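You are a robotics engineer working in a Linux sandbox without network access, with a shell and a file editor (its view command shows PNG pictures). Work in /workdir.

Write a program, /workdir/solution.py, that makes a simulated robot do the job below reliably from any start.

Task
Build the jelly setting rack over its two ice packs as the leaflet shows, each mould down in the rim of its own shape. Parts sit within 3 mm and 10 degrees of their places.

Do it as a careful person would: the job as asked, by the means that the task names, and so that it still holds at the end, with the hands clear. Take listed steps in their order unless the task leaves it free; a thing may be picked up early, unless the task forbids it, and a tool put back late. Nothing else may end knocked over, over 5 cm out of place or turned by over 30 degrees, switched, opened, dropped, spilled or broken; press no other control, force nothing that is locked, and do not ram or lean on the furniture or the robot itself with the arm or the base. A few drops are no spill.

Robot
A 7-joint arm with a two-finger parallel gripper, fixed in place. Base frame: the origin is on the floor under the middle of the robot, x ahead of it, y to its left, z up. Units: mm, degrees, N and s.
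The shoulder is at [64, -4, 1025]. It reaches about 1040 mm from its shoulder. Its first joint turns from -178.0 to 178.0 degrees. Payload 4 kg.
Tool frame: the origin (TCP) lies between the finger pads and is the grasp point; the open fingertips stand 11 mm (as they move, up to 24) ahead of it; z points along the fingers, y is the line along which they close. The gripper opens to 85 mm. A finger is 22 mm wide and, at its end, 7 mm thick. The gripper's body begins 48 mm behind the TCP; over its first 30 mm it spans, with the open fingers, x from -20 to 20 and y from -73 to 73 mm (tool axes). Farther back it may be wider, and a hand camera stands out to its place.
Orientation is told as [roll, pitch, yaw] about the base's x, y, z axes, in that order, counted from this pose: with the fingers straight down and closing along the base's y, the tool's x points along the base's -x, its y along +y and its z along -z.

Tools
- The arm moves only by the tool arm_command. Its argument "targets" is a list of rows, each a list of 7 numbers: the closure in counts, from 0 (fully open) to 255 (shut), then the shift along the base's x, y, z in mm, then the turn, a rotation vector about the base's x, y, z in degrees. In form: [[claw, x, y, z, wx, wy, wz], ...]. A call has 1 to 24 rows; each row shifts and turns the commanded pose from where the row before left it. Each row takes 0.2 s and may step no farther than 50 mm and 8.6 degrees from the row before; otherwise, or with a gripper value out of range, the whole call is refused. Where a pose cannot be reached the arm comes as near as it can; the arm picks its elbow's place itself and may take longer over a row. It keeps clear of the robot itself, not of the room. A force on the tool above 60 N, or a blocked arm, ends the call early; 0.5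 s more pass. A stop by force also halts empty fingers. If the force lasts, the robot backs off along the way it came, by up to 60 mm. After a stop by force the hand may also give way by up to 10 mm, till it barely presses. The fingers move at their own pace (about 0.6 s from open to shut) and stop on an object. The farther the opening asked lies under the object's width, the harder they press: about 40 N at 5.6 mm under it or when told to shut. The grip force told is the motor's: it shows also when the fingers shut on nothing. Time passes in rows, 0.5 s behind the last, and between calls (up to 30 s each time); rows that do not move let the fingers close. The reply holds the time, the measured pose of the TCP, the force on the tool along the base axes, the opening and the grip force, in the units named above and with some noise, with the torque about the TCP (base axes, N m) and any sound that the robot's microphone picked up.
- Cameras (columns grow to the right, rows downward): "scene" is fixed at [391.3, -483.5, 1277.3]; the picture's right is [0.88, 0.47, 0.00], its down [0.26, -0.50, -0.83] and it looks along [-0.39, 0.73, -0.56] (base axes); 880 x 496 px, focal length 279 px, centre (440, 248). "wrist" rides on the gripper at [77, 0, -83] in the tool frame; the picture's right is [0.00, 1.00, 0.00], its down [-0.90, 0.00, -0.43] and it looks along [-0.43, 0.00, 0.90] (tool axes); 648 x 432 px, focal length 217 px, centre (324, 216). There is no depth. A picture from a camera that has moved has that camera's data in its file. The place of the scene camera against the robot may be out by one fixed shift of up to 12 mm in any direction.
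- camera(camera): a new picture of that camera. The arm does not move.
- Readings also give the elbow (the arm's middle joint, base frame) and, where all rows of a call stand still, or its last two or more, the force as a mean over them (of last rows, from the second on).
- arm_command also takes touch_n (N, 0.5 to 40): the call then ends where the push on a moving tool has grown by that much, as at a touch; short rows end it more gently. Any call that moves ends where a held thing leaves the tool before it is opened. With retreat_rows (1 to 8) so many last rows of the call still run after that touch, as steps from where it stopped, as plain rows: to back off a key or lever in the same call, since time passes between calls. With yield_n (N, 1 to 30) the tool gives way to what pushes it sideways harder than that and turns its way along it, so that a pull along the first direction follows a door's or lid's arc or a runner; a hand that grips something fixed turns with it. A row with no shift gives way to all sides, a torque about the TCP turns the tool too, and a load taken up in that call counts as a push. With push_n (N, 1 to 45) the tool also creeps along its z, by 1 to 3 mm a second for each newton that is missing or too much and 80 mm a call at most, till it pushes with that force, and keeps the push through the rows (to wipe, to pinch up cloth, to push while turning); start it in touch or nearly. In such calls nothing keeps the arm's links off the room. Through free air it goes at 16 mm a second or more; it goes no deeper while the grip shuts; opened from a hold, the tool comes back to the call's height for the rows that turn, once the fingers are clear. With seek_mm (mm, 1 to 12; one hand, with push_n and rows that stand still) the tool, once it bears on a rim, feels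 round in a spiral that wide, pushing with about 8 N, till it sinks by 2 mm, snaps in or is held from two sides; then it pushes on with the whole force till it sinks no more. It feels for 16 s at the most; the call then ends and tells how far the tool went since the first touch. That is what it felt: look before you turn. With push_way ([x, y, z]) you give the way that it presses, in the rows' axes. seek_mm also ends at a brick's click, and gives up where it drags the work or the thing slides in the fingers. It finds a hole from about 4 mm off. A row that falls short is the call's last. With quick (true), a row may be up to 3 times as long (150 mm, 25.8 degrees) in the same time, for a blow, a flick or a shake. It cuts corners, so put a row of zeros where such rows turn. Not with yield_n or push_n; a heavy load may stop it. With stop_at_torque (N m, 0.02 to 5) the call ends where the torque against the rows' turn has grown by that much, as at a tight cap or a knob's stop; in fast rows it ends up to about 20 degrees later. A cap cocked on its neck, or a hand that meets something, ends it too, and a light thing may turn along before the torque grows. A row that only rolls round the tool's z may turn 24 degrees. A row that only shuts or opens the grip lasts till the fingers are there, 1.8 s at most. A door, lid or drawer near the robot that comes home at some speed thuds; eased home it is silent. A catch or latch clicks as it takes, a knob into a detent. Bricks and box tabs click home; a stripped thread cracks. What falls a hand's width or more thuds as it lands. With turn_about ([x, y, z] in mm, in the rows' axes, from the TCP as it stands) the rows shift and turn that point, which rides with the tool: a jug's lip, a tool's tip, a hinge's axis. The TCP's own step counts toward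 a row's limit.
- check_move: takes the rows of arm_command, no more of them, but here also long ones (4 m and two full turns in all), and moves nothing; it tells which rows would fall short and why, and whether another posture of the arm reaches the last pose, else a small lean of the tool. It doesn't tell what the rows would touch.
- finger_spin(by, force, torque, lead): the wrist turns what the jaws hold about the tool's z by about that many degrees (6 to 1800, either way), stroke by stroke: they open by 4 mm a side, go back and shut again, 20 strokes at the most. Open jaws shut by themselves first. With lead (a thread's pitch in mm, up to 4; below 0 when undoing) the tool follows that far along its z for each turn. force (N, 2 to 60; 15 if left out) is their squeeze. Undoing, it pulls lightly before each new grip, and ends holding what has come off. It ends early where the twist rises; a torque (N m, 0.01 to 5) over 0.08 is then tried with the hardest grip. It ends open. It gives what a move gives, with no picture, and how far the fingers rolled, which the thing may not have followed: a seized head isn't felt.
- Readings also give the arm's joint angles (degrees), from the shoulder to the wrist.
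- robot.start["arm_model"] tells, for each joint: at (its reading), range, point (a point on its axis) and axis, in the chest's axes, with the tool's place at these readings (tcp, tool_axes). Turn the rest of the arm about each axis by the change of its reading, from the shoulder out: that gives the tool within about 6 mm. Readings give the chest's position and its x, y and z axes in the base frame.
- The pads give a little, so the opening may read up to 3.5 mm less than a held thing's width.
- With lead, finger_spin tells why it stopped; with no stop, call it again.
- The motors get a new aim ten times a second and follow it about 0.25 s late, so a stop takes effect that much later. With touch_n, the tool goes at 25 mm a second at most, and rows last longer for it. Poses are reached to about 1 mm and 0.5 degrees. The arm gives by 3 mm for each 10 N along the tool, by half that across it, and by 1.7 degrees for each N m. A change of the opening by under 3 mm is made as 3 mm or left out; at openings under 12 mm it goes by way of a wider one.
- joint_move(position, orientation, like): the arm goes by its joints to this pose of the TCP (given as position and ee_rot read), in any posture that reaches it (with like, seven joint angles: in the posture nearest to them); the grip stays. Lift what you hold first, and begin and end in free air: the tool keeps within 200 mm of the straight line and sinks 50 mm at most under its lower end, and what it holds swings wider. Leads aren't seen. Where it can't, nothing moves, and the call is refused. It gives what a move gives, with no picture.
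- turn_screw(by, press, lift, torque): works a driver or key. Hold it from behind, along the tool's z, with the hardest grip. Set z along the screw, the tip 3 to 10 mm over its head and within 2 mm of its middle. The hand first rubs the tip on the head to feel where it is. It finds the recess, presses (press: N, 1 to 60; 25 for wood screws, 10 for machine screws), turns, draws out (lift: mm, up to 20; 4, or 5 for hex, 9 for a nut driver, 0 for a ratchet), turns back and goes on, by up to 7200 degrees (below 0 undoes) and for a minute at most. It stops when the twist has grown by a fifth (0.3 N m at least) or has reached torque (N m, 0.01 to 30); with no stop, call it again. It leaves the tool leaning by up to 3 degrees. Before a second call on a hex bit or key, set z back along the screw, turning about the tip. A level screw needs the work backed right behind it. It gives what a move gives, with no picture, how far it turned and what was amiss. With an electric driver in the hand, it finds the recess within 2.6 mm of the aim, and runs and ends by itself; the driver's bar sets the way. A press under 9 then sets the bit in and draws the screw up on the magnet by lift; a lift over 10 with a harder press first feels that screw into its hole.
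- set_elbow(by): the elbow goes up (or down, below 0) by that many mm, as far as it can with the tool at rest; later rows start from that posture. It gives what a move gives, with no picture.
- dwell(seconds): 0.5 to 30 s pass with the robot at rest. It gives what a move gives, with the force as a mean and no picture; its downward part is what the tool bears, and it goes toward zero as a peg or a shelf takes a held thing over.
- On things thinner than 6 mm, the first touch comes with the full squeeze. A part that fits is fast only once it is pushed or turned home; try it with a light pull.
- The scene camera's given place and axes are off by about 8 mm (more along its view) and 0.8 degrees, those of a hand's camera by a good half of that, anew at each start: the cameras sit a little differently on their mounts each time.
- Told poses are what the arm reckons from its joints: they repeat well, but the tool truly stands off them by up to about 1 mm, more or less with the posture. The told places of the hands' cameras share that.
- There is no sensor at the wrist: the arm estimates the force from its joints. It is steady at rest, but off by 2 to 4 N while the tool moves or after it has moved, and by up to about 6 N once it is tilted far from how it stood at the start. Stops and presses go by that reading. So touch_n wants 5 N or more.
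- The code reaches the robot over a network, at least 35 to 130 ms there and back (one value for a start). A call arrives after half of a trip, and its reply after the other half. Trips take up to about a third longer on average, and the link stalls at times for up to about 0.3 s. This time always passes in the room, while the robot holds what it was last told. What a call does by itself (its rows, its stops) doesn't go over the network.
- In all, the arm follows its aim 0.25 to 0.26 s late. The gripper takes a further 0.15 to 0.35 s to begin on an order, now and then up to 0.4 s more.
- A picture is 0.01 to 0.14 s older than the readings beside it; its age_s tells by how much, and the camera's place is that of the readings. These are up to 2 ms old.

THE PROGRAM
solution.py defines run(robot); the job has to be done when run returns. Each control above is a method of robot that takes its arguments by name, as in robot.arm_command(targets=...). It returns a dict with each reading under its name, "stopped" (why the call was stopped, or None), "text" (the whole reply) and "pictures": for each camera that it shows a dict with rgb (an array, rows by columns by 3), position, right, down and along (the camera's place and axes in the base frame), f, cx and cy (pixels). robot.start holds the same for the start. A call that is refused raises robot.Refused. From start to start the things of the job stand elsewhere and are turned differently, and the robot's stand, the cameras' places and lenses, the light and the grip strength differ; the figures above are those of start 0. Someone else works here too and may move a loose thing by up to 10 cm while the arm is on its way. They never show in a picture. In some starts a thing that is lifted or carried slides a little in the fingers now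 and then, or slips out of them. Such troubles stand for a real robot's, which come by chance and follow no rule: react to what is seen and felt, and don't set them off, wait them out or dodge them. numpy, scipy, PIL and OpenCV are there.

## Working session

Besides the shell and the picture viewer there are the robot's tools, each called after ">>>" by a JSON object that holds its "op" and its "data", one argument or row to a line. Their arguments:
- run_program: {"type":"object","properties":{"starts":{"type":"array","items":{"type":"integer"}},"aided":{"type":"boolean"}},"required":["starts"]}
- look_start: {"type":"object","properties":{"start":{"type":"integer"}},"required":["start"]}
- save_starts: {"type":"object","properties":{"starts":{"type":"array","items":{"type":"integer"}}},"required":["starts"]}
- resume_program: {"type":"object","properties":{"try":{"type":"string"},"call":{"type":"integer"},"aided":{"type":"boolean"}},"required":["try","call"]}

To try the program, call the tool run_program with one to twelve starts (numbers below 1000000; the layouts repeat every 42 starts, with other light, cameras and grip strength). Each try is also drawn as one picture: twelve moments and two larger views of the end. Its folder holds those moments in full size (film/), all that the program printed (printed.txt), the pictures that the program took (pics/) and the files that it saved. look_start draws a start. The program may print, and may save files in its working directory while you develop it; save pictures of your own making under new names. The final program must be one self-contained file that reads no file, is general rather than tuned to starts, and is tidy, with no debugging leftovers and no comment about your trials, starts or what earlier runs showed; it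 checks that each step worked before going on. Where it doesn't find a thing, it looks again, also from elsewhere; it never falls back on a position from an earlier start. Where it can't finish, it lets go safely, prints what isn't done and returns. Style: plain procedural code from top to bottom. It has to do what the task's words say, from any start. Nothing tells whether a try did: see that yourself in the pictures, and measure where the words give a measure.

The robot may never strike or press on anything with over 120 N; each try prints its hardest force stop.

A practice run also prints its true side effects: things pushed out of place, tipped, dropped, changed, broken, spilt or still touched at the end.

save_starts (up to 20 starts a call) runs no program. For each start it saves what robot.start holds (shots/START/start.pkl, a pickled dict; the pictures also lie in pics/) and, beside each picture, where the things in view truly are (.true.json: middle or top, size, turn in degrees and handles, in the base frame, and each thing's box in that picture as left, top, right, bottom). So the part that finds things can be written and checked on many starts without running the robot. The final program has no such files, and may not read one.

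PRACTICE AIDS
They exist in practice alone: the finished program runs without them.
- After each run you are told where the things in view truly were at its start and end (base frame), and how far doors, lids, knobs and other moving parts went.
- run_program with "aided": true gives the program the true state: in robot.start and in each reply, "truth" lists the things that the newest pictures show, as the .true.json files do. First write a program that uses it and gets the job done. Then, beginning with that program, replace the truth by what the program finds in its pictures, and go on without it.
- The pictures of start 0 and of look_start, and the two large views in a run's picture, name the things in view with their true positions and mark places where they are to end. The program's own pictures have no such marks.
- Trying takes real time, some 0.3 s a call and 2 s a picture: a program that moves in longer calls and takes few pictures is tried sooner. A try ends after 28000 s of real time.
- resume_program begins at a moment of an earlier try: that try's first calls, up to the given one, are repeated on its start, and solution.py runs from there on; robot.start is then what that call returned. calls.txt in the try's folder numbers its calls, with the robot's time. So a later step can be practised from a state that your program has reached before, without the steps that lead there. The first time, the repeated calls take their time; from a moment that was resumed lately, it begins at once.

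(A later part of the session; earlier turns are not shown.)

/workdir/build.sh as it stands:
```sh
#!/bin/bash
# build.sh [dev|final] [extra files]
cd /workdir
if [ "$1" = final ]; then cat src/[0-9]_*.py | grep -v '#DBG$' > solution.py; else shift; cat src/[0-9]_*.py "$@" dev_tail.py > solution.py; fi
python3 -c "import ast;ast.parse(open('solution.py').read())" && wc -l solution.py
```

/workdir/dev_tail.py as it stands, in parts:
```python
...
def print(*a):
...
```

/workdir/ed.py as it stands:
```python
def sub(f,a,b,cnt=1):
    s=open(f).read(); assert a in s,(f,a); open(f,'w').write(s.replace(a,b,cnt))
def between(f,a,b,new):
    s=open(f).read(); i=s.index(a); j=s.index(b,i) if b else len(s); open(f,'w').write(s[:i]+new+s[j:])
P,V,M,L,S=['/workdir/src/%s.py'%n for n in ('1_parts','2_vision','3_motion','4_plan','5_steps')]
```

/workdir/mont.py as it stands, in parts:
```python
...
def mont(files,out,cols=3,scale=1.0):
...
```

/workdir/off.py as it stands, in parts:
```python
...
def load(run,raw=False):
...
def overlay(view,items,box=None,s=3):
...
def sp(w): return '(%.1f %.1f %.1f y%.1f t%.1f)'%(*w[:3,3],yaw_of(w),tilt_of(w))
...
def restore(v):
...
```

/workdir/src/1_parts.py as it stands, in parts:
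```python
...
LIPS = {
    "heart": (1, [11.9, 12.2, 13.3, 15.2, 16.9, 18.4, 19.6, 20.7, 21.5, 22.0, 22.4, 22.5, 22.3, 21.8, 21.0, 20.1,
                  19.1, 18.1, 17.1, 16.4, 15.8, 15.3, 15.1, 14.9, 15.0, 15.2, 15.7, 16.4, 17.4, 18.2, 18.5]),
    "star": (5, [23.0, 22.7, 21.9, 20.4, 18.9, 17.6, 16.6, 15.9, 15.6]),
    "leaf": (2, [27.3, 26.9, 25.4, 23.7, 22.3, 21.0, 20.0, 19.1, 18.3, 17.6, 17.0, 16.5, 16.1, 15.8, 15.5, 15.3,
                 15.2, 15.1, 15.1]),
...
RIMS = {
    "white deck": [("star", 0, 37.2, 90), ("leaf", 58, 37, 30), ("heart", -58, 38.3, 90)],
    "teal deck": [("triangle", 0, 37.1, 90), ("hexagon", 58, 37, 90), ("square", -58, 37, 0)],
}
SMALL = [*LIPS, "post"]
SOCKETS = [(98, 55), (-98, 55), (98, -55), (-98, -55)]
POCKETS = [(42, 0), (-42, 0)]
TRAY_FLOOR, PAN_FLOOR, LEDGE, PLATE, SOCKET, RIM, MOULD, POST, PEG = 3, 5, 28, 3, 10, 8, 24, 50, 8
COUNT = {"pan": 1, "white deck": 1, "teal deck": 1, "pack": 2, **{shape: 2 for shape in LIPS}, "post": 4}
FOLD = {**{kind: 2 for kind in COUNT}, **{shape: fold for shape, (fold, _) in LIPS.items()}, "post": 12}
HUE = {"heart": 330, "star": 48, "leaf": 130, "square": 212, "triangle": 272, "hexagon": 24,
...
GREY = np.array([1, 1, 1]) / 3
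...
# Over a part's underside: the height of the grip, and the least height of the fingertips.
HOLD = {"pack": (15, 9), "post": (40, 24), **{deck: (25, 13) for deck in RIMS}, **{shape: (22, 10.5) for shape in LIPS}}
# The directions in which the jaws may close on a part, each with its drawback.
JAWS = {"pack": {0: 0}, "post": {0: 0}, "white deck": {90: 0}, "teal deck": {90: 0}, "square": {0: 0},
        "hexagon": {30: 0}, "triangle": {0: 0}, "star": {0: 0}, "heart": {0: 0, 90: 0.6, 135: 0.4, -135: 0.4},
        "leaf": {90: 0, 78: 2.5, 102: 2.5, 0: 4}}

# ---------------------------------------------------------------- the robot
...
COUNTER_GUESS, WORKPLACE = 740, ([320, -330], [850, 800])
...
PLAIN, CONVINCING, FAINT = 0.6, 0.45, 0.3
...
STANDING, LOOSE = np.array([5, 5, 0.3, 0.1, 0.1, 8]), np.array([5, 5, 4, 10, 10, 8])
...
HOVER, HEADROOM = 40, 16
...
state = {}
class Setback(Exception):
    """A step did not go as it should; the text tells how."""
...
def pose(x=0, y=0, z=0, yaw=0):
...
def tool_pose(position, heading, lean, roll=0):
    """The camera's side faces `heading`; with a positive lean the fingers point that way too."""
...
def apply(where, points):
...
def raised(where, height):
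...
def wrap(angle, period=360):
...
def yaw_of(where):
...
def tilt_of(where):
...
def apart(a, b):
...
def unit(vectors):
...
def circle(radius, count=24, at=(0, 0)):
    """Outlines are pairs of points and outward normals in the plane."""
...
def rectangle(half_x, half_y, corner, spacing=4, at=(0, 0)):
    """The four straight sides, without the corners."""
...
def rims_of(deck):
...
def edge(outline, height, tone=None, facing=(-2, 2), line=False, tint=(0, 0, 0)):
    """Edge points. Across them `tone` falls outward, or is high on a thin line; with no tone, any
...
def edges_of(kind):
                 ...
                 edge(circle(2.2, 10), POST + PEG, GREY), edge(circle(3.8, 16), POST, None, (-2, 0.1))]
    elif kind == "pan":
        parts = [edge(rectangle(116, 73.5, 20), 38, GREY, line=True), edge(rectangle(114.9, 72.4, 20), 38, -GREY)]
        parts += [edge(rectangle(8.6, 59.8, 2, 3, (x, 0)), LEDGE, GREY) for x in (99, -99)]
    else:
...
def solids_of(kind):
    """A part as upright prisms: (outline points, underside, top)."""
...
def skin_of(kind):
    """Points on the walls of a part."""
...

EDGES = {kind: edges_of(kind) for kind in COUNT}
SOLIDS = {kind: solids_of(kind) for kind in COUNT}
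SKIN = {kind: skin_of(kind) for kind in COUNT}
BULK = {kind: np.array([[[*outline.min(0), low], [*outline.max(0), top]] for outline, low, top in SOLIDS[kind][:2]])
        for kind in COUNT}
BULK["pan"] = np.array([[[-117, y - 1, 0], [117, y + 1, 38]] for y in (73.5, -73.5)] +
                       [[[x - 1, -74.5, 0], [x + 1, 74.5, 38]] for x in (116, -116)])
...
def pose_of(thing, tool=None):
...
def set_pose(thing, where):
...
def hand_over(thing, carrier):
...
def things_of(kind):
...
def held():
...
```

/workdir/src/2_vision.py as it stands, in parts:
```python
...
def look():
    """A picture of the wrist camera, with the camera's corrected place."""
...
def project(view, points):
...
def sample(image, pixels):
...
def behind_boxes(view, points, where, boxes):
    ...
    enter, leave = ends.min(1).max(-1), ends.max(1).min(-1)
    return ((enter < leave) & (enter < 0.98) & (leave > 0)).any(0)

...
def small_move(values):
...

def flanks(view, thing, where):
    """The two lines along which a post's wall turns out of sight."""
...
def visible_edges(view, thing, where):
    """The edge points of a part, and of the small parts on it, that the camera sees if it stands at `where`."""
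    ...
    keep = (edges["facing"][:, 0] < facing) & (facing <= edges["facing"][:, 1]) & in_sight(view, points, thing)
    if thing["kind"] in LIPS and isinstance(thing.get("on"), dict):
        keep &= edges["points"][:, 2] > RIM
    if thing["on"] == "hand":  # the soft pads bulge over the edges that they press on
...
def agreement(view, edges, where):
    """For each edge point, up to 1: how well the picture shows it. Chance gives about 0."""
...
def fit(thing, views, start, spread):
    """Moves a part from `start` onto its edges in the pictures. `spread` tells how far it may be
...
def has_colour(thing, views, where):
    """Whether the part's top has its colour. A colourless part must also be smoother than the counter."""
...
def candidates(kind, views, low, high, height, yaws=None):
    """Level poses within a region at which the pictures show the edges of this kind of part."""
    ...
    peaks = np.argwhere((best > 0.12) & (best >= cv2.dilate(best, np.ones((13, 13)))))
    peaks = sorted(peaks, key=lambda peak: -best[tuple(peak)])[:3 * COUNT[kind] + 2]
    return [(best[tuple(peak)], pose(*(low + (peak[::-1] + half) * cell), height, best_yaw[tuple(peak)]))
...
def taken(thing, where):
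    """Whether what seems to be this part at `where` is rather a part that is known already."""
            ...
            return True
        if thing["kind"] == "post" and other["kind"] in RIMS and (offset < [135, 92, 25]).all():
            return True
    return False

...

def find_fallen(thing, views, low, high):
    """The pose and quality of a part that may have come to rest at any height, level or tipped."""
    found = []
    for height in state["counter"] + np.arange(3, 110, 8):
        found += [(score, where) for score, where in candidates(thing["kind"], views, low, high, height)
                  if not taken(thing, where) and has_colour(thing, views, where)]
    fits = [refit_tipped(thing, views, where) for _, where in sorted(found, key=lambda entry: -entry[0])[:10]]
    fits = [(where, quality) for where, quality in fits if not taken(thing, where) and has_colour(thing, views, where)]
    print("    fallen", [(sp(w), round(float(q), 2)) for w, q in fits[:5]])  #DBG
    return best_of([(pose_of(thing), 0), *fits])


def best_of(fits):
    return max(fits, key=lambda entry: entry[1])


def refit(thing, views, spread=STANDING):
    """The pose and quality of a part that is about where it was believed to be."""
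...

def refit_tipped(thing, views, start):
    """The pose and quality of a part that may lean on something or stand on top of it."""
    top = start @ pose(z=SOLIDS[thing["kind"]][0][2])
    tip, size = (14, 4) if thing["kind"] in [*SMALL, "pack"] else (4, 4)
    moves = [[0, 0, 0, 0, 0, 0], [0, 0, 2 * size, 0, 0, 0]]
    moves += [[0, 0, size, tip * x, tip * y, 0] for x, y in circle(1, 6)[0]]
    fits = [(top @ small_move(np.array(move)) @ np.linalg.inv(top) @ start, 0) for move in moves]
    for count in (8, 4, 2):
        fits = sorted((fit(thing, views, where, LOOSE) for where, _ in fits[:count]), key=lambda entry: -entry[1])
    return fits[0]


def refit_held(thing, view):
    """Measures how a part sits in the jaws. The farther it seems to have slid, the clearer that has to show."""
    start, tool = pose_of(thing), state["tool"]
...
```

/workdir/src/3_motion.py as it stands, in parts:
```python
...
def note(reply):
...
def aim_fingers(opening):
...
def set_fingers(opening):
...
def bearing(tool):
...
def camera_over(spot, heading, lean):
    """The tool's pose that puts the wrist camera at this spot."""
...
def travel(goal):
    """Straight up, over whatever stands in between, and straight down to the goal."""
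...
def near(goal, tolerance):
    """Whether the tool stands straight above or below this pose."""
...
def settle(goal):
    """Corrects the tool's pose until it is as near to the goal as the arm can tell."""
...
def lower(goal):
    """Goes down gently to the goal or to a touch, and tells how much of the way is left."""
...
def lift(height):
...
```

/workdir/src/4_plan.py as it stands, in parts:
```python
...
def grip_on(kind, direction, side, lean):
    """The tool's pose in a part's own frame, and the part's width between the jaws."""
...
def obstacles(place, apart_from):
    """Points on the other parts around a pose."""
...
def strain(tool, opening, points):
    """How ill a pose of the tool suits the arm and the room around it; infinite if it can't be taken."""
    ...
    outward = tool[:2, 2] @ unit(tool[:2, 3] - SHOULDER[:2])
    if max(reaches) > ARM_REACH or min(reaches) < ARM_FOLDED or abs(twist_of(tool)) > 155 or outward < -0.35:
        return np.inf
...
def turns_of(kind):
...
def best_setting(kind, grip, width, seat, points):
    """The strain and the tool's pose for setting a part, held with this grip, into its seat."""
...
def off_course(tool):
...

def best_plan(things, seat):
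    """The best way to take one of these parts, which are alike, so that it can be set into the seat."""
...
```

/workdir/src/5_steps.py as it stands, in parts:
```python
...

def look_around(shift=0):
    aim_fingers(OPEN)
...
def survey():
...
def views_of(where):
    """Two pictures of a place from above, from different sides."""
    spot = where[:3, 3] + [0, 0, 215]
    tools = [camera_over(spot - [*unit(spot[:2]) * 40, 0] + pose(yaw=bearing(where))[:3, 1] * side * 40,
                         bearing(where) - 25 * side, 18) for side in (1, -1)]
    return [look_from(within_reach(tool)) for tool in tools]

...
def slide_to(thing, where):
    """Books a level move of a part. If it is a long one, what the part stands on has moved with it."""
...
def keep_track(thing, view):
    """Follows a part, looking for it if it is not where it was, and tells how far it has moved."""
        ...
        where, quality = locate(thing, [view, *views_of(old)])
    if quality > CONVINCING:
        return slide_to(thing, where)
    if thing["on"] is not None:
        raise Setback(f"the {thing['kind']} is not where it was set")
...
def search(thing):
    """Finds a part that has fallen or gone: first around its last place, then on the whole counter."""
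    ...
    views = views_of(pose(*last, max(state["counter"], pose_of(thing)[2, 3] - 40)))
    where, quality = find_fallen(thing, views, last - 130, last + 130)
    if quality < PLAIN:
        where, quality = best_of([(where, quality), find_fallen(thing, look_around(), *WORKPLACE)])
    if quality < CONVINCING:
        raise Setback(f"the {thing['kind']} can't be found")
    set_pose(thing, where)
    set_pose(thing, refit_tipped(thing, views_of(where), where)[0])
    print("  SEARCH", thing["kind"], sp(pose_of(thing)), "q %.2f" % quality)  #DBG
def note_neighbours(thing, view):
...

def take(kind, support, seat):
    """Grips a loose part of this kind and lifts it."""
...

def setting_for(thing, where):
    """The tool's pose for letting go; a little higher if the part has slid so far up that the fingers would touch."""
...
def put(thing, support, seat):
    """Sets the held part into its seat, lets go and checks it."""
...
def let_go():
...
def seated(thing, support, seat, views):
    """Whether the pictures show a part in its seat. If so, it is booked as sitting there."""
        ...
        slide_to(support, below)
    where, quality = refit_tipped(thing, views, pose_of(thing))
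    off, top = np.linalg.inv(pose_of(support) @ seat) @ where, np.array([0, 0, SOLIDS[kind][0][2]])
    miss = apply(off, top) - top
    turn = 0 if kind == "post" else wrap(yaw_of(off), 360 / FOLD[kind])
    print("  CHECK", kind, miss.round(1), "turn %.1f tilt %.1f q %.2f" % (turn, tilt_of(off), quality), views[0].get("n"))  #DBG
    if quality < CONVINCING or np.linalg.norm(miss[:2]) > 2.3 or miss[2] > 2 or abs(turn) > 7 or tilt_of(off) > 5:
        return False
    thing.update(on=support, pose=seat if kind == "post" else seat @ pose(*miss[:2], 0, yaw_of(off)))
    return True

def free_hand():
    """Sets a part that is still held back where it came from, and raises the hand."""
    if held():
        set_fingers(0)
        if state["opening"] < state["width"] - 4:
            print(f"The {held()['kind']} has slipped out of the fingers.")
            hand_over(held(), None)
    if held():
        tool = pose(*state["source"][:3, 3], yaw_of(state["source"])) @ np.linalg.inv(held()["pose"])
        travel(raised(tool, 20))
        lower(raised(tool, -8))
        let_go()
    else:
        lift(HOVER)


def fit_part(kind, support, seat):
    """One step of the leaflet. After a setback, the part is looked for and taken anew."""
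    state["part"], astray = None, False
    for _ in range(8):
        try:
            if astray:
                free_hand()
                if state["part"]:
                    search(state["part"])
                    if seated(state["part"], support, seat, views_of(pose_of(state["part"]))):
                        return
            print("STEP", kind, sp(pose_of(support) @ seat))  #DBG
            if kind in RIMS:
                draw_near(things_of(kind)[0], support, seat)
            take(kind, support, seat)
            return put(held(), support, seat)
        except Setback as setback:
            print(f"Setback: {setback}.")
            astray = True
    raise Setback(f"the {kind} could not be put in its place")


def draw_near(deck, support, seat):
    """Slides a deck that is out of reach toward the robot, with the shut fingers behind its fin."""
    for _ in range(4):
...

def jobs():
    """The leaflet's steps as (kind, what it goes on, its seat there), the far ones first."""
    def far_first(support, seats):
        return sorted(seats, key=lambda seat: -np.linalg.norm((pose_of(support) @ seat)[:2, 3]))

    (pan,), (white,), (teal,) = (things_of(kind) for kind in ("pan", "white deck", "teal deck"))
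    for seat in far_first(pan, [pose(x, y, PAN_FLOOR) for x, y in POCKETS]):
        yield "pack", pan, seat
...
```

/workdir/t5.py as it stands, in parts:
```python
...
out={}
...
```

```bash
cd /workdir && grep -n "refit pan\|CHECK white\|found pan" runs/013_start11/log.txt | cut -c1-150; cat > t9.py <<'E'
from off import *
import re,os
for run in sorted(os.listdir('runs')):
    if run[:3] not in('012','013'): continue
    V=load(run); out=[]
    for n,v in enumerate(V[8:],8):
        restore(v)
        if held() and held()['kind']=='white deck':
            tr=v['truth']; tr=tr['things'] if isinstance(tr,dict) else tr
            tp=[t for t in tr if t['name']=='ice pan']
            last=(pose_of(things_of('pan')[0])[:2,3]-tp[0]['centre'][:2]) if tp else last
    restore(V[-1]); tr=V[-1]['truth']; tr=tr['things'] if isinstance(tr,dict) else tr
    T=lambda name,z:np.array([t['centre'][:2] for t in tr if t['name']==name and abs(t['centre'][2]-z)<5][0])
    P=lambda k:pose_of(things_of(k)[0])[:2,3]
    print(run,'pan err at set',last.round(1),'end: pan',(P('pan')-T('ice pan',759)).round(1),'white',(P('white deck')-T('mould deck',786)).round(1),'teal',(P('teal deck')-T('mould deck',846)).round(1),'true white-pan',T('mould deck',786)-T('ice pan',759),'counter %.1f'%state['counter'])
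E
python3 t9.py
```

```text
10:  found pan (643.7 337.1 739.8 y100.6 t0.0)
41:    refit pan (643.7 337.1 739.8 y100.6 t0.0) -> (643.4 336.7 739.6 y100.6 t0.0) q 0.95 [9]
44:    refit pan (643.4 336.7 739.8 y100.6 t0.0) -> (643.5 336.9 739.6 y100.6 t0.0) q 0.93 [10, 11]
56:    refit pan (643.5 336.9 739.8 y100.6 t0.0) -> (643.5 336.7 739.7 y100.5 t0.0) q 0.80 [13]
59:    refit pan (643.5 336.7 739.8 y100.5 t0.0) -> (643.7 337.0 739.6 y100.6 t0.0) q 0.85 [14, 15]
69:    refit pan (643.7 337.0 739.8 y100.6 t0.0) -> (644.1 337.3 739.7 y100.6 t0.0) q 0.92 [17]
75:    refit pan (644.1 337.3 739.8 y100.6 t0.0) -> (642.8 341.4 739.7 y100.5 t0.0) q 0.60 [19, 20]
76:  CHECK white deck [-4.1 -1.1  0.3] turn -0.1 tilt 0.1 q 0.68 19
79:    refit pan (642.8 341.4 739.8 y100.5 t0.0) -> (642.8 341.4 739.7 y100.5 t0.0) q 0.53 [19, 20, 21, 22]
80:  CHECK white deck [-4.2 -1.   0.2] turn -0.2 tilt 0.2 q 0.68 19
90:    refit pan (642.8 341.4 739.8 y100.5 t0.0) -> (643.6 337.2 739.7 y100.5 t0.0) q 0.52 [27, 28]
91:  CHECK white deck [-0.  -1.1  0.1] turn -0.2 tilt 0.1 q 0.67 27
012_start0 pan err at set [ 0.3 -0. ] end: pan [-0. -0.] white [2.1 0.8] teal [ 0.4 -0.2] true white-pan [0. 0.] counter 739.6
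012_start1 pan err at set [ 1.1 -0.3] end: pan [ 0.7 -0.2] white [ 2.1 -0.8] teal [ 1.  -1.4] true white-pan [1. 0.] counter 740.8
012_start4 pan err at set [-0.5 -0.8] end: pan [-0.6 -1.1] white [ 0.3 -0.9] teal [ 0.1 -1.2] true white-pan [0. 0.] counter 740.2
012_start5 pan err at set [ 0.9 -0.5] end: pan [ 0.9 -0.7] white [-0.2 -1.1] teal [-0.1 -0.9] true white-pan [1. 0.] counter 740.3
012_start7 pan err at set [ 0.3 -1. ] end: pan [ 0.  -0.7] white [ 0.1 -0.6] teal [-0.2 -0.7] true white-pan [0. 0.] counter 739.6
012_start8 pan err at set [0.7 0. ] end: pan [ 0.2 -0.4] white [-0.8  1.6] teal [0.2 0.6] true white-pan [ 1. -1.] counter 740.2
013_start10 pan err at set [0.2 0.3] end: pan [-0.1  0.4] white [1.1 1. ] teal [1.1 0.7] true white-pan [0. 0.] counter 740.2
013_start11 pan err at set [1.1 0.3] end: pan [0.6 0.2] white [-0.   0.2] teal [ 0.5 -0.7] true white-pan [2. 0.] counter 739.8
013_start12 pan err at set [1.8 0.1] end: pan [1.6 0.3] white [1.3 0.8] teal [0.7 0.5] true white-pan [1. 0.] counter 740.1
013_start13 pan err at set [1.5 1.5] end: pan [1.1 1.2] white [0.8 1. ] teal [1.3 1.1] true white-pan [ 1. -1.] counter 740.1
013_start14 pan err at set [ 0.3 -0.2] end: pan [ 0.1 -0.1] white [ 0.6 -0.8] teal [-0.4 -1. ] true white-pan [1. 0.] counter 740.2
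013_start15 pan err at set [0.4 0.4] end: pan [0.1 0.6] white [1.1 0.7] teal [0.  0.2] true white-pan [ 1. -1.] counter 739.8
013_start2 pan err at set [ 0.9 -0.8] end: pan [ 0.7 -1. ] white [ 0.4 -0.4] teal [ 0.4 -0.6] true white-pan [1. 0.] counter 739.8
013_start9 pan err at set [ 1.4 -0. ] end: pan [ 1.1 -0.1] white [ 0.8 -0.8] teal [ 0.5 -0.6] true white-pan [1. 0.] counter 740.5
```

```bash
cd /workdir && cat > t9.py <<'E'
from off import *
V=load('013_start11'); ims=[]
restore(V[19]); pan=things_of('pan')[0]; w=pose_of(pan)
for n in (19,20):
    v=V[n]; box=np.array([74,60,574,360])
    e=visible_edges(v,pan,w); a=agreement(v,e,w); print(a.mean(), a[e['line']].mean(), a[~e['line']].mean())
    im=overlay(v,[],tuple(box),2.8)
    for p,g in zip(project(v,apply(w,e['points'])),a):
        cv2.circle(im,tuple(np.rint(((p-box[:2]+.5)*2.8-.5)*16).astype(int)),20,(255,100,0) if g>.4 else (0,0,255),-1,cv2.LINE_AA,4)
    ims.append(im)
mont(ims,'view/a.png',1,0.85)
E
python3 t9.py
```

```text
0.5113198091015166 0.7515502867597024 0.39054095016839546
0.5952810556535227 0.7842860237192303 0.49057407803965636
```

View /workdir/view/a.png

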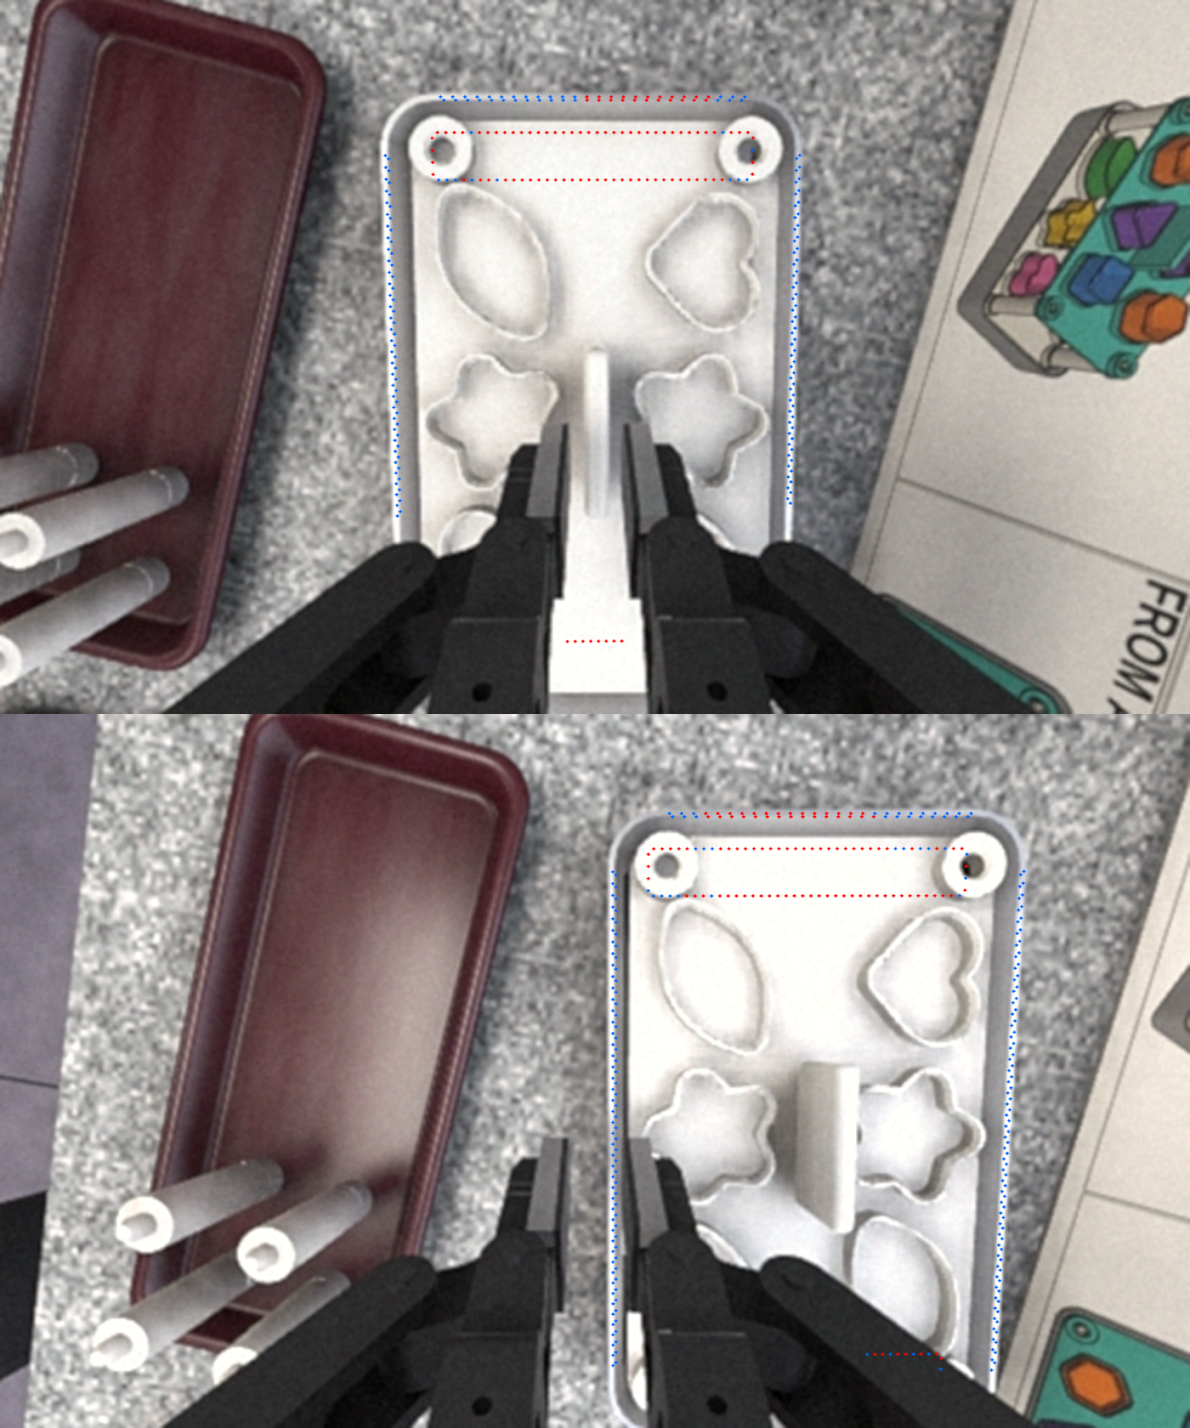

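```bash
cd /workdir && python3 - <<'E'
from ed import *
sub(P,'''BULK["pan"] =''','''for _deck in RIMS:
    BULK[_deck][0, 1, 2] = 7
BULK["pan"] =''')
sub(V,'enter < 0.98','enter < 0.985')
sub(V,'''    if thing["kind"] in LIPS and isinstance(thing.get("on"), dict):
''','''    if thing["kind"] in LIPS and thing["on"] != "hand" and on_a_deck(where):  # a rim hides its foot
''')
sub(V,'''def flanks(''','''def on_a_deck(where):
    return any((abs(apply(np.linalg.inv(pose_of(deck)), where[:3, 3]) - [0, 0, 8]) < [115, 72, 12]).all()
               for deck in state["things"] if deck["kind"] in RIMS)


def flanks(''')
sub(V,'''        if thing["kind"] == "post" and other["kind"] in RIMS and (offset < [135, 92, 25]).all():
            return True
''','')
sub(S,'if quality < CONVINCING or np.linalg.norm(miss[:2]) > 2.3 or miss[2] > 2 or abs(turn) > 7 or tilt_of(off) > 5:','if quality < FAINT or np.linalg.norm(miss[:2]) > 2.3 or miss[2] > 2 or abs(turn) > 7 or tilt_of(off) > 6.5:')
E
cat > t10.py <<'E'
from off import *
import re,os,io,contextlib
from multiprocessing import Pool
def one(run):
    V=load(run); out=[]
    L=open(f'runs/{run}/log.txt').read().split('\n'); seat=None; seen=set()
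    for l in L:
        if 'CHECK' in l:
            kind=l.split('CHECK ')[1].split(' [')[0]; n=int(l.split()[-1])
            if n in seen or n+1>=len(V) or V[n]['opening']>80: continue
            seen.add(n); restore(V[n]); state['tool']=V[n+1]['tool']
            th=min([t for t in things_of(kind) if t['on'] is None],key=lambda t:np.linalg.norm(pose_of(t)[:3,3]-V[n]['tool'][:3,3]))
            k,sup,seat=min([j for j in jobs() if j[0]==kind],key=lambda j:apart(pose_of(j[1])@j[2],pose_of(th)))
            b=io.StringIO()
            with contextlib.redirect_stdout(b): ok=seated(th,sup,seat,V[n:n+2])
            c=[x for x in b.getvalue().split('\n') if 'CHECK' in x][0]; nums=[float(x) for x in re.findall(r'-?\d+\.\d*',c)]
            sq=float(b.getvalue().split('q ')[1][:4])
            miss=(pose_of(sup)@seat)[:3,:3]@nums[:3]
            out.append((kind,run,n,ok,*miss,*nums[3:6],sq))
    return out
if __name__=='__main__':
    with Pool(2) as p: R=sum(p.map(one,sys.argv[1:]),[])
    for kind in COUNT:
        a=np.array([r[4:] for r in R if r[0]==kind])
        if len(a): print('%-10s'%kind,len(a),'mean',a.mean(0),'sd',a.std(0)[:3],'maxtilt',a[:,4].max(),'minq',a[:,5].min(),a[:,6].min(),[r[1:3] for r in R if r[0]==kind and not r[3]])
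E
python3 t10.py 013_start{2,9,10,11,12,13,14,15}; python3 t5.py 0 10 14 | cut -c1-30,230-
```

```text
white deck 9 mean [ 0.54 -0.05  0.29 -0.02  0.13  0.67  0.9 ] sd [0.31 0.48 0.24] maxtilt 0.2 minq 0.62 0.79 []
teal deck  8 mean [ 0.3  -0.08  0.46  0.1   0.15  0.71  0.9 ] sd [0.34 0.22 0.3 ] maxtilt 0.3 minq 0.52 0.84 []
pack       16 mean [ 0.28  0.29 -0.29 -0.11  1.06  0.93  0.79] sd [0.41 0.35 0.38] maxtilt 1.7 minq 0.91 0.68 []
heart      18 mean [ 0.08  0.2  -0.31  0.09  1.79  0.92  0.9 ] sd [0.35 0.3  0.62] maxtilt 10.8 minq 0.88 0.86 [('013_start13', 52)]
star       16 mean [ 0.07  0.25 -0.06 -0.01  0.49  0.96  0.69] sd [0.55 0.38 0.3 ] maxtilt 1.1 minq 0.95 0.49 []
leaf       16 mean [ 0.61  0.11  0.49 -0.12  2.47  0.96  0.78] sd [0.34 0.65 1.1 ] maxtilt 15.8 minq 0.84 0.73 [('013_start14', 31)]
square     16 mean [0.28 0.08 0.08 0.04 0.59 0.94 0.91] sd [0.48 0.42 0.22] maxtilt 1.5 minq 0.84 0.87 []
triangle   16 mean [ 0.32  0.25 -0.07 -0.03  0.67  0.97  0.77] sd [0.51 0.35 0.39] maxtilt 1.6 minq 0.96 0.6 []
hexagon    16 mean [0.11 0.07 0.06 0.08 0.56 0.97 0.87] sd [0.41 0.31 0.22] maxtilt 1.3 minq 0.97 0.79 []
post       32 mean [0.19 0.12 0.01 0.   2.   0.69 0.87] sd [0.48 0.43 0.49] maxtilt 4.6 minq 0.53 0.77 []
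0 21 39s missing [] pan[0.77] 
10 21 43s missing [] pan[0.87]
14 21 42s missing [] pan[0.82]
```

```bash
cd /workdir && cat > t9.py <<'E'
from off import *
ims=[]
for run,n,kind in (('013_start14',31,'leaf'),('013_start13',52,'heart')):
    V=load(run); restore(V[n])
    th=min([t for t in things_of(kind) if t['on'] is None],key=lambda t:np.linalg.norm(pose_of(t)[:3,3]-V[n]['tool'][:3,3]))
    print(sp(pose_of(th)),on_a_deck(pose_of(th)))
    w,q=refit_tipped(th,V[n:n+2],pose_of(th)); print(sp(w),q)
    lv=pose(*w[:2,3],state['counter']+31,yaw_of(w)); lv,q=fit(th,V[n:n+2],lv,STANDING); print(' level',sp(lv),q)
    for v in V[n:n+2]:
        c=project(v,apply(w,[0,0,20])).astype(int); box=np.array([c[0]-55,c[1]-55,c[0]+55,c[1]+55])
        im=overlay(v,[],tuple(box),3.4); e=visible_edges(v,th,w); a=agreement(v,e,w)
        for p,g in zip(project(v,apply(w,e['points'])),a):
            cv2.circle(im,tuple(np.rint(((p-box[:2]+.5)*3.4-.5)*16).astype(int)),20,(255,100,0) if g>.4 else (0,0,255),-1,cv2.LINE_AA,4)
        ims.append(im)
mont(ims,'view/a.png',4,1)
E
python3 t9.py
```

```text
(606.0 300.8 777.1 y100.9 t0.3) True
(600.7 297.1 776.4 y98.5 t15.8) 0.8400907268901395
 level (601.1 296.8 771.2 y97.3 t0.0) -0.10532344176983006
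(600.8 111.5 769.5 y-167.1 t10.3) True
(600.5 111.5 769.3 y-167.2 t10.8) 0.9085343739279366
 level (601.4 111.2 771.1 y-167.2 t0.0) 0.4043939105992177
```

View /workdir/view/a.png

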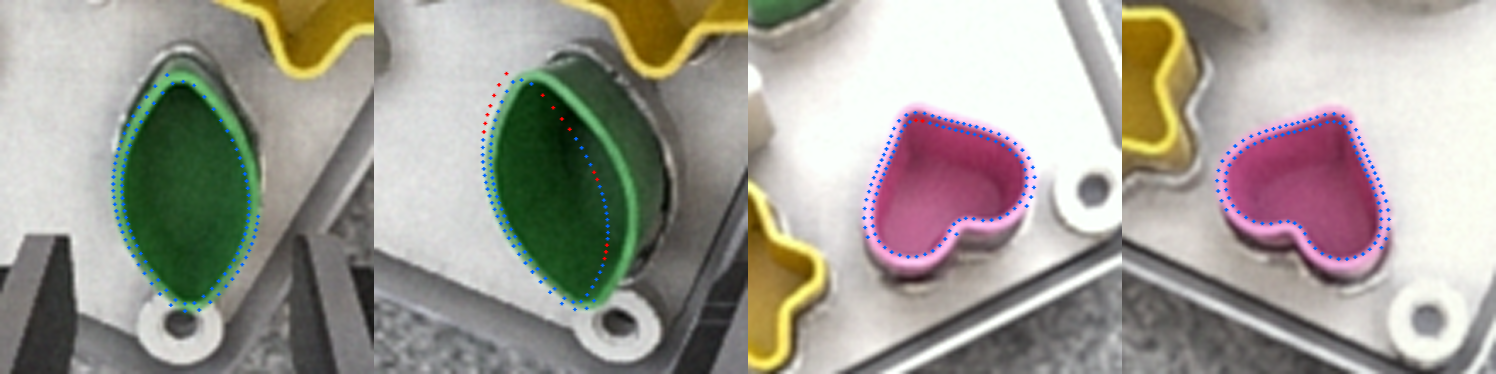

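```bash
cd /workdir && python3 - <<'E'
from ed import *
between(V,'def refit_tipped(','def refit_held(','''def refit_tipped(thing, views, start):
    """The pose and quality of a part that may lean on something or stand on top of it."""
    start = pose(*start[:3, 3], yaw_of(start))
    top = start @ pose(z=SOLIDS[thing["kind"]][0][2])
    tip = 4 if thing["kind"] in RIMS else 14
    moves = [[0, 0, 0, 0, 0, 0], [0, 0, 8, 0, 0, 0]] + [[0, 0, 4, tip * x, tip * y, 0] for x, y in circle(1, 6)[0]]
    fits = [(top @ small_move(np.array(move)) @ np.linalg.inv(top) @ start, 0) for move in moves]
    for count in (8, 4, 2):
        fits = sorted((fit(thing, views, where, LOOSE) for where, _ in fits[:count]), key=lambda entry: -entry[1])
    level = fit(thing, views, start, LOOSE * [1, 1, 1, 0.01, 0.01, 1])
    return max(level, fits[0], key=lambda entry: entry[1] - 0.006 * tilt_of(entry[0]))


''')
sub(S,'''    where, quality = refit_tipped(thing, views, pose_of(thing))
    off, top = np.linalg.inv(pose_of(support) @ seat) @ where, np.array([0, 0, SOLIDS[kind][0][2]])
    miss = apply(off, top) - top
    turn = 0 if kind == "post" else wrap(yaw_of(off), 360 / FOLD[kind])
''','''    place, top = pose_of(support) @ seat, np.array([0, 0, SOLIDS[kind][0][2]])
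    where, quality = refit_tipped(thing, views, place)
    off = np.linalg.inv(place) @ where
    miss, turn = apply(off, top) - top, 0 if kind == "post" else yaw_of(off)
''')
sub(S,'''pose=seat if kind == "post" else seat @ pose(*miss[:2], 0, yaw_of(off)))''','''pose=seat if kind == "post" else seat @ pose(*miss[:2], 0, turn))''')
sub(S,'''    spot = where[:3, 3] + [0, 0, 215]
    tools = [camera_over(spot - [*unit(spot[:2]) * 40, 0] + pose(yaw=bearing(where))[:3, 1] * side * 40,
                         bearing(where) - 25 * side, 18) for side in (1, -1)]
''','''    above = pose(*where[:3, 3] + [0, 0, 210], bearing(where))
    tools = [camera_over(apply(above, [-40, 65 * side, 0]), bearing(where) - 25 * side, 18) for side in (1, -1)]
''')
E
python3 t10.py 013_start{2,9,10,11,12,13,14,15}; cat > t9.py <<'E'
from off import *
V=load('012_start5'); v=V[71]; restore(v)
th=[t for t in things_of('square') if t['on'] is None and pose_of(t)[2,3]>800][0]
k,sup,seat=min([j for j in jobs() if j[0]=='square'],key=lambda j:apart(pose_of(j[1])@j[2],pose_of(th)))
for ns in ([70],[71,72],[70,71]): print(seated(th,sup,seat,[V[n] for n in ns]))
E
python3 t9.py | grep -v refit
```

```text
white deck 9 mean [ 0.57 -0.06  0.31 -0.02  0.09  0.67  0.9 ] sd [0.31 0.49 0.24] maxtilt 0.2 minq 0.62 0.79 []
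teal deck  8 mean [ 0.3  -0.08  0.45  0.1   0.12  0.71  0.9 ] sd [0.34 0.22 0.29] maxtilt 0.3 minq 0.52 0.84 []
pack       16 mean [ 0.2   0.18 -0.54 -0.02  0.05  0.94  0.79] sd [0.4  0.34 0.39] maxtilt 0.1 minq 0.91 0.68 []
heart      18 mean [ 0.07  0.19 -0.31  0.03  0.    0.92  0.9 ] sd [0.35 0.3  0.38] maxtilt 0.0 minq 0.87 0.86 []
star       16 mean [ 0.06  0.24 -0.09 -0.02  0.09  0.97  0.69] sd [0.56 0.38 0.27] maxtilt 1.1 minq 0.95 0.49 []
leaf       16 mean [0.55 0.26 0.11 0.31 0.   0.97 0.78] sd [0.33 0.46 0.46] maxtilt 0.0 minq 0.96 0.73 []
square     16 mean [ 0.24  0.09 -0.01  0.06  0.    0.94  0.91] sd [0.49 0.41 0.24] maxtilt 0.0 minq 0.84 0.87 []
triangle   16 mean [ 0.3   0.22 -0.1  -0.06  0.    0.97  0.77] sd [0.51 0.36 0.39] maxtilt 0.0 minq 0.96 0.6 []
hexagon    16 mean [ 0.11  0.08 -0.01  0.1   0.    0.97  0.87] sd [0.39 0.3  0.22] maxtilt 0.0 minq 0.97 0.79 []
post       32 mean [0.29 0.06 0.15 0.   0.94 0.69 0.87] sd [0.47 0.4  0.45] maxtilt 3.7 minq 0.5 0.77 []
  CHECK square [-0.8  0.9 -6.7] turn 0.3 tilt 0.0 q 0.87 None
True
  CHECK square [0.  1.3 3.6] turn -0.3 tilt 15.8 q 0.94 None
False
  CHECK square [-0.   1.3  3.2] turn -0.2 tilt 17.2 q 0.95 None
False
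```

```bash
cd /workdir && python3 - <<'E'
from ed import *
sub(P,'''FOLD = {**{kind: 2 for kind in COUNT},''','''KINDS = [*COUNT, "lying post"]
FOLD = {**{kind: 2 for kind in KINDS},''')
sub(P,'''HOLD = {"pack": (15, 9), "post": (40, 24), **{deck''','''HOLD = {"pack": (15, 9), "post": (40, 24), "lying post": (9, 1.5),
        **{deck''')
sub(P,'''JAWS = {"pack": {0: 0}, "post": {0: 0}, "white deck": {90: 0}, "teal deck": {90: 0}, "square": {0: 0},
        "hexagon": {30: 0}, "triangle": {0: 0}, "star": {0: 0}, "heart": {0: 0, 90: 0.6, 135: 0.4, -135: 0.4},
        "leaf": {90: 0, 78: 2.5, 102: 2.5, 0: 4}}
''','''JAWS = {"pack": {0: 0}, "post": {0: 0}, "lying post": {90: 0}, "white deck": {90: 0}, "teal deck": {90: 0},
        "square": {0: 0}, "hexagon": {30: 0}, "triangle": {0: 0}, "star": {0: 0},
        "heart": {0: 0, 90: 0.6, 135: 0.4, -135: 0.4}, "leaf": {90: 0, 78: 2.5, 102: 2.5, 0: 4}}
# A post's own frame in that of a lying post.
LYING = np.array([[0, 0, 1, -POST / 2], [0, 1, 0, 0], [-1, 0, 0, 9], [0, 0, 0, 1]])
''')
sub(P,'''    elif kind == "pan":
        parts =''','''    elif kind == "lying post":
        parts = [edge(rectangle(25, 9.2, 1, 2), 9, GREY), edge(rectangle(33, 3.2, 0, 2), 9, GREY)]
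        ends = [(abs(parts[0]["points"][:, 1]) > 4.5), abs(parts[1]["points"][:, 0]) > 26]
        parts = [{key: values[keep] for key, values in part.items()} for part, keep in zip(parts, ends)]
    elif kind == "pan":
        parts =''')
sub(P,'''    if kind == "pan":
        return [(rect''','''    if kind == "lying post":
        return [(rectangle(25, 9, 0)[0], 0, 16), (rectangle(33, 4, 0)[0], 5, 13)]
    if kind == "pan":
        return [(rect''')
for n in ('edges_of(kind) for kind in ','solids_of(kind) for kind in ','skin_of(kind) for kind in ','''SOLIDS[kind][:2]])
        for kind in '''):
    sub(P,n+'COUNT',n+'KINDS')
sub(V,'[:3 * COUNT[kind] + 2]','[:3 * COUNT.get(kind, 2) + 2]')
between(V,'def find_fallen(','def best_of(','''def find_fallen(thing, views, low, high):
    """The pose, quality and kind of a part that may have come to rest at any height, level or tipped."""
    best = (pose_of(thing), 0, thing["kind"])
    for kind in ("post", "lying post") if "post" in thing["kind"] else (thing["kind"],):
        thing["kind"], found = kind, []
        for height in state["counter"] + np.arange(3, 110, 8):
            found += [(score, where) for score, where in candidates(kind, views, low, high, height)
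                      if not taken(thing, where) and has_colour(thing, views, where)]
        for _, start in sorted(found, key=lambda entry: -entry[0])[:10]:
            where, quality = refit_tipped(thing, views, start)
            print("    fallen", kind, sp(where), "%.2f" % quality) if quality > 0.4 else 0  #DBG
            if quality > best[1] and not taken(thing, where) and has_colour(thing, views, where):
                best = (where, quality, kind)
    return best


''')
sub(S,'''    where, quality = find_fallen(thing, views, last - 130, last + 130)
    if quality < PLAIN:
        where, quality = best_of([(where, quality), find_fallen(thing, look_around(), *WORKPLACE)])
    if quality < CONVINCING:
        raise Setback(f"the {thing['kind']} can't be found")
    set_pose(thing, where)
''','''    found = find_fallen(thing, views, last - 130, last + 130)
    if found[1] < PLAIN:
        found = best_of([found, find_fallen(thing, look_around(), *WORKPLACE)])
    where, quality, thing["kind"] = found
    if quality < CONVINCING:
        raise Setback(f"the {thing['kind']} can't be found")
    set_pose(thing, where)
''')
sub(S,'''    if quality > CONVINCING:
        return slide_to(thing, where)
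    if thing["on"]''','''    if quality > (FAINT if apart(old, where) < 3 else CONVINCING):
        return slide_to(thing, where)
    if thing["on"]''')
sub(S,'miss[2] > 2 or','abs(miss[2]) > 2.3 or')
sub(L,'outward < -0.35','outward < -0.55')
between(L,'def best_plan(',None,'''def grips_on(kind, seat, points):
    """The grips with which a part can be set into the seat, as (cost, grip, width)."""
    lying = kind == "lying post"  # taken with the hand leaning back, it stands when the hand leans far forward
    for (direction, drawback), side, lean in product(JAWS[kind].items(), (-1,) if lying else (1, -1),
                                                     (-25, -30, -35) if lying else range(0, 41, 5)):
        grip, width = grip_on(kind, direction, side, lean)
        setting = best_setting("post", np.linalg.inv(LYING) @ grip, width, seat, points) if lying \\
            else best_setting(kind, grip, width, seat, points)
        yield drawback + (lean / 30) ** 2 + setting[0], grip, width


def best_plan(things, seat):
    """The best way to take one of these parts, which are alike, so that it can be set into the seat."""
    best = {"cost": np.inf}
    for thing in things:
        kind, start = thing["kind"], pose_of(thing)
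        points, slacks = obstacles(start, thing), (6,) if kind == "pack" else (14, 9, 5)
        for base, grip, width in grips_on(kind, seat, obstacles(seat, thing)):
            for turn, slack in product(turns_of(kind) if base < best["cost"] else [], slacks):
                tool = start @ turn @ grip
                cost = base + (14 - slack) ** 2 / 30 + strain(tool, width + slack, points) + off_course(tool)
                cost += 8 * sum(apart(tool, old) < 15 and abs(tool[:3, 1] @ old[:3, 1]) > 0.9 and slack == tried
                                for old, tried in thing.get("shunned", []))
                if cost < best["cost"]:
                    best = {"cost": cost, "thing": thing, "turn": turn, "tool": tool, "width": width, "slack": slack}
    return best if "thing" in best else None
''')
between(S,'def take(','def setting_for(','''def approach(kind, support, seat):
    """Hovers over a loose part of this kind until it shows where it was expected, and gives the plan for it."""
    loose = [thing for thing in state["things"] if thing["kind"].endswith(kind) and thing["on"] is None]
    chosen, shift = [], np.inf
    for _ in range(8):
        plan = best_plan(chosen, pose_of(support) @ seat) or best_plan(loose, pose_of(support) @ seat)
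        if plan is None:
            raise Setback(f"no grip suits the {kind}")
        state["part"], chosen, hover = plan["thing"], [plan["thing"]], raised(plan["tool"], HOVER)
        aim_fingers(plan["width"] + plan["slack"])
        if shift < 3 and near(hover, 7):
            return plan
        print("  plan", plan["thing"]["kind"], "cost %.1f width %.1f slack %.1f" % (plan["cost"], plan["width"], plan["slack"]))  #DBG
        travel(hover)
        view = look()
        shift = keep_track(plan["thing"], view)
        note_neighbours(plan["thing"], view)
    raise Setback(f"the {kind} does not come to rest")


def take(plan):
    """Grips a part and lifts it."""
    thing, tool, kind = plan["thing"], plan["tool"], plan["thing"]["kind"]
    settle(raised(tool, BULK[kind][:, 1, 2].max() - HOLD[kind][1] + 6))
    left = lower(tool)
    if left > 3:
        thing.setdefault("shunned", []).append((tool, plan["slack"]))
        raise Setback(f"the fingers came down on something at the {kind}")
    set_fingers(0)
    print("    gripped left %.1f width %.1f" % (left, state["opening"]))  #DBG
    if abs(state["opening"] - plan["width"]) > 4:
        set_fingers(plan["width"] + plan["slack"])
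        raise Setback(f"the jaws missed the {kind}")
    state.update(width=state["opening"], source=state["tool"])
    hand_over(thing, "hand")
    thing["pose"][1, 3] -= apply(np.linalg.inv(state["tool"]), tool[:3, 3])[1]
    if kind == "lying post":
        thing.update(kind="post", pose=thing["pose"] @ plan["turn"] @ LYING)
    lift(HOVER)


''')
between(S,'def free_hand(','def draw_near(','''def free_hand():
    """Sets a part that is still held back where it came from, and raises the hand."""
    if held():
        set_fingers(0)
        if state["opening"] < state["width"] - 4:
            print(f"The {held()['kind']} has slipped out of the fingers.")
            hand_over(held(), None)
    if held():
        travel(raised(state["source"], 20))
        lower(raised(state["source"], -8))
        let_go()
    else:
        lift(HOVER)


def fit_part(kind, support, seat, astray=None):
    """One step of the leaflet. A part that has gone astray is looked for and taken anew."""
    state["part"] = astray
    for attempt in range(8):
        try:
            if attempt:
                free_hand()
            if state["part"]:
                search(state["part"])
                where = pose_of(state["part"])
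                if apart(where, pose_of(support) @ seat) < 6 and state["part"]["kind"] == kind \\
                        and seated(state["part"], support, seat, views_of(where)):
                    return
            print("STEP", kind, sp(pose_of(support) @ seat))  #DBG
            if kind in RIMS:
                draw_near(things_of(kind)[0], support, seat)
            take(approach(kind, support, seat))
            put(held(), support, seat)
            return
        except Setback as setback:
            print(f"Setback: {setback}.")
    raise Setback(f"the {kind} could not be put in its place")


def review(deck):
    """Looks over all that stands on a deck, and sets again what has left its seat."""
    views = views_of(pose_of(deck))
    for thing in [thing for thing in state["things"] if thing["on"] is deck and thing["kind"] in SMALL]:
        if not seated(thing, deck, thing["seat"], views) and not seated(thing, deck, thing["seat"], views_of(pose_of(thing))):
            hand_over(thing, None)
            fit_part(thing["kind"], deck, thing["seat"], thing)
            views = views_of(pose_of(deck))


''')
sub(S,'thing.update(on=support, pose=','thing.update(on=support, seat=seat, pose=')
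between(S,'def jobs():',None,'''def fill(kind, support, seats):
    """Sets a part into each of these seats, the far ones first."""
    for seat in sorted(seats, key=lambda seat: -np.linalg.norm((pose_of(support) @ seat)[:2, 3])):
        fit_part(kind, support, seat)


def fill_rims(deck):
    for shape, *_ in RIMS[deck["kind"]]:
        fill(shape, deck, [pose(x, y, PLATE, turn) for name, x, y, turn in rims_of(deck["kind"]) if name == shape])


def build():
    (pan,), (white,), (teal,) = (things_of(kind) for kind in ("pan", "white deck", "teal deck"))
    fill("pack", pan, [pose(x, y, PAN_FLOOR) for x, y in POCKETS])
    fill("white deck", pan, [pose(z=LEDGE)])
    fill_rims(white)
    fill("post", white, [pose(x, y, SOCKET) for x, y in SOCKETS])
    review(white)
    fill("teal deck", white, [pose(z=SOCKET + POST)])
    fill_rims(teal)
    review(teal)


def withdraw():
    """Leaves the hand empty and clear of everything."""
    try:
        free_hand()
    except (Setback, state["robot"].Refused):
        if held():
            lower(raised(state["tool"], state["counter"] - state["tool"][2, 3]))
            hand_over(held(), None)
            set_fingers(state["opening"] + 8)
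        follow([raised(state["tool"], HOVER)], 12)


def run(robot):
    state.update(robot=robot, balance=np.ones(3, np.float32), mount=np.eye(4), counter=COUNTER_GUESS, things=[], claw=0)
    note(robot.start)
    try:
        get_ready()
        survey()
        build()
        print("The rack is built.")
    except (Setback, robot.Refused) as trouble:
        left = [thing["kind"] for thing in state["things"] if not isinstance(thing["on"], dict) and thing["kind"] != "pan"]
        print(f"Not done: {trouble}. Not in place: {', '.join(left) or 'all parts'}.")
    withdraw()
''')
sub(S,'def look_around(','''def get_ready():
    """Brings the arm into the posture from which it reaches the whole counter: elbow up, wrist unwound."""
    ready = tool_pose([450, 0, 1000], 0, 10)
    angles = Rotation.from_matrix(ready[:3, :3] @ np.diag([-1, 1, -1])).as_euler("xyz", degrees=True)
    note(state["robot"].joint_move(position=ready[:3, 3].tolist(), orientation=angles.tolist(),
                                   like=[0, 15, 0, 90, 0, 70, 0]))


def look_around(''')
open('off.py','a').write('''
def jobs():
    (pan,), (white,), (teal,) = (things_of(kind) for kind in ("pan", "white deck", "teal deck"))
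    J=[("pack",pan,pose(x,y,PAN_FLOOR)) for x,y in POCKETS]+[("white deck",pan,pose(z=LEDGE)),("teal deck",white,pose(z=SOCKET+POST))]
    J+=[("post",white,pose(x,y,SOCKET)) for x,y in SOCKETS]
    return J+[(n,d,pose(x,y,PLATE,t)) for d in (white,teal) for n,x,y,t in rims_of(d["kind"])]
''')
E
cat > inject.py <<'E'


# ---- test only: lets a part fall on purpose, to exercise the recovery
import random as _rnd
_DROPS, _follow, _CNT = None, follow, {}
def follow(poses, step=40, **options):
    global _DROPS
    if _DROPS is None:
        _rnd.seed(int(state["tool"][0, 3] * 1000 + state["opening"] * 77) + SEED + len(str(state["robot"].start["position"])) + int(sum(state["robot"].start["position"]) * 10))
        _DROPS = {k: _rnd.choice(PHASES) for k in _rnd.sample(DROP_KINDS, DROP_N)}
        print("DROPS", _DROPS)
    h = held()
    if h and h["kind"] in _DROPS:
        phase = _DROPS[h["kind"]]
        if (phase == "lift" and step == 12) or (phase == "carry" and step == 40):
            del _DROPS[h["kind"]]
            if phase == "lift":
                _follow([raised(state["tool"], _rnd.uniform(12, 35))], 12)
                rest = [raised(state["tool"], 10)]
            else:
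                k = int(len(poses) * _rnd.uniform(0.1, 0.8))
                _follow(poses[:k + 1])
                rest = poses[k + 1:k + 3]
            aim_fingers(state["opening"] + 12)
            _follow(rest, 15)
            set_fingers(0)
            print("INJECTED", h["kind"], phase, sp(pose_of(h)))
            return True
    return _follow(poses, step, **options)
E
echo 'SEED, PHASES, DROP_KINDS, DROP_N = 1, ["lift", "carry"], ["pack", "white deck", "leaf", "heart", "star", "post", "teal deck", "square", "triangle"], 9' > cfg.py
echo 'SEED, PHASES, DROP_KINDS, DROP_N = 1, ["lift"], ["pack", "white deck", "leaf", "post", "teal deck", "square"], 6' > cfg.py
./build.sh dev cfg.py inject.py; cat t6.py | head -20
```

```text
1363 solution.py
from off import *
import copy
S=pickle.load(open('stock.pkl','rb'))
base=S[3]; T3=truth(3)
def P(e): return pose(e[1][0],e[1][1],0,e[2])
for s in range(20):
    T=truth(s); state.update(things=copy.deepcopy(base),counter=740,opening=85,claw=0,tool=tool_pose([500,200,900],20,10))
    def ent(T,name,k=0): return [e for e in T if e[0]==name][k]
    def decks(T): return sorted([e for e in T if 'deck' in e[0]],key=lambda e:e[1][0])
    def packs(T): return sorted([e for e in T if 'pack' in e[0]],key=lambda e:e[1][1])
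    def hearts(T): return sorted([e for e in T if 'heart' in e[0]],key=lambda e:e[1][0])
    for th in state['things']:
        k=th['kind']
        a,b=(ent(T3,'ice pan'),ent(T,'ice pan')) if k=='pan' else (decks(T3)[0],decks(T)[0]) if 'deck' in k else (packs(T3)[0],packs(T)[0]) if k in('pack','post') else (hearts(T3)[0],hearts(T)[0])
        th['pose']=P(b)@np.linalg.inv(P(a))@th['pose']
    o=[]; t=time.time()
    for kind,sup,seat in jobs():
        ch=[t for t in things_of(kind) if t['on'] is None]
        p=best_plan(ch,pose_of(sup)@seat)
        if p is None:
```

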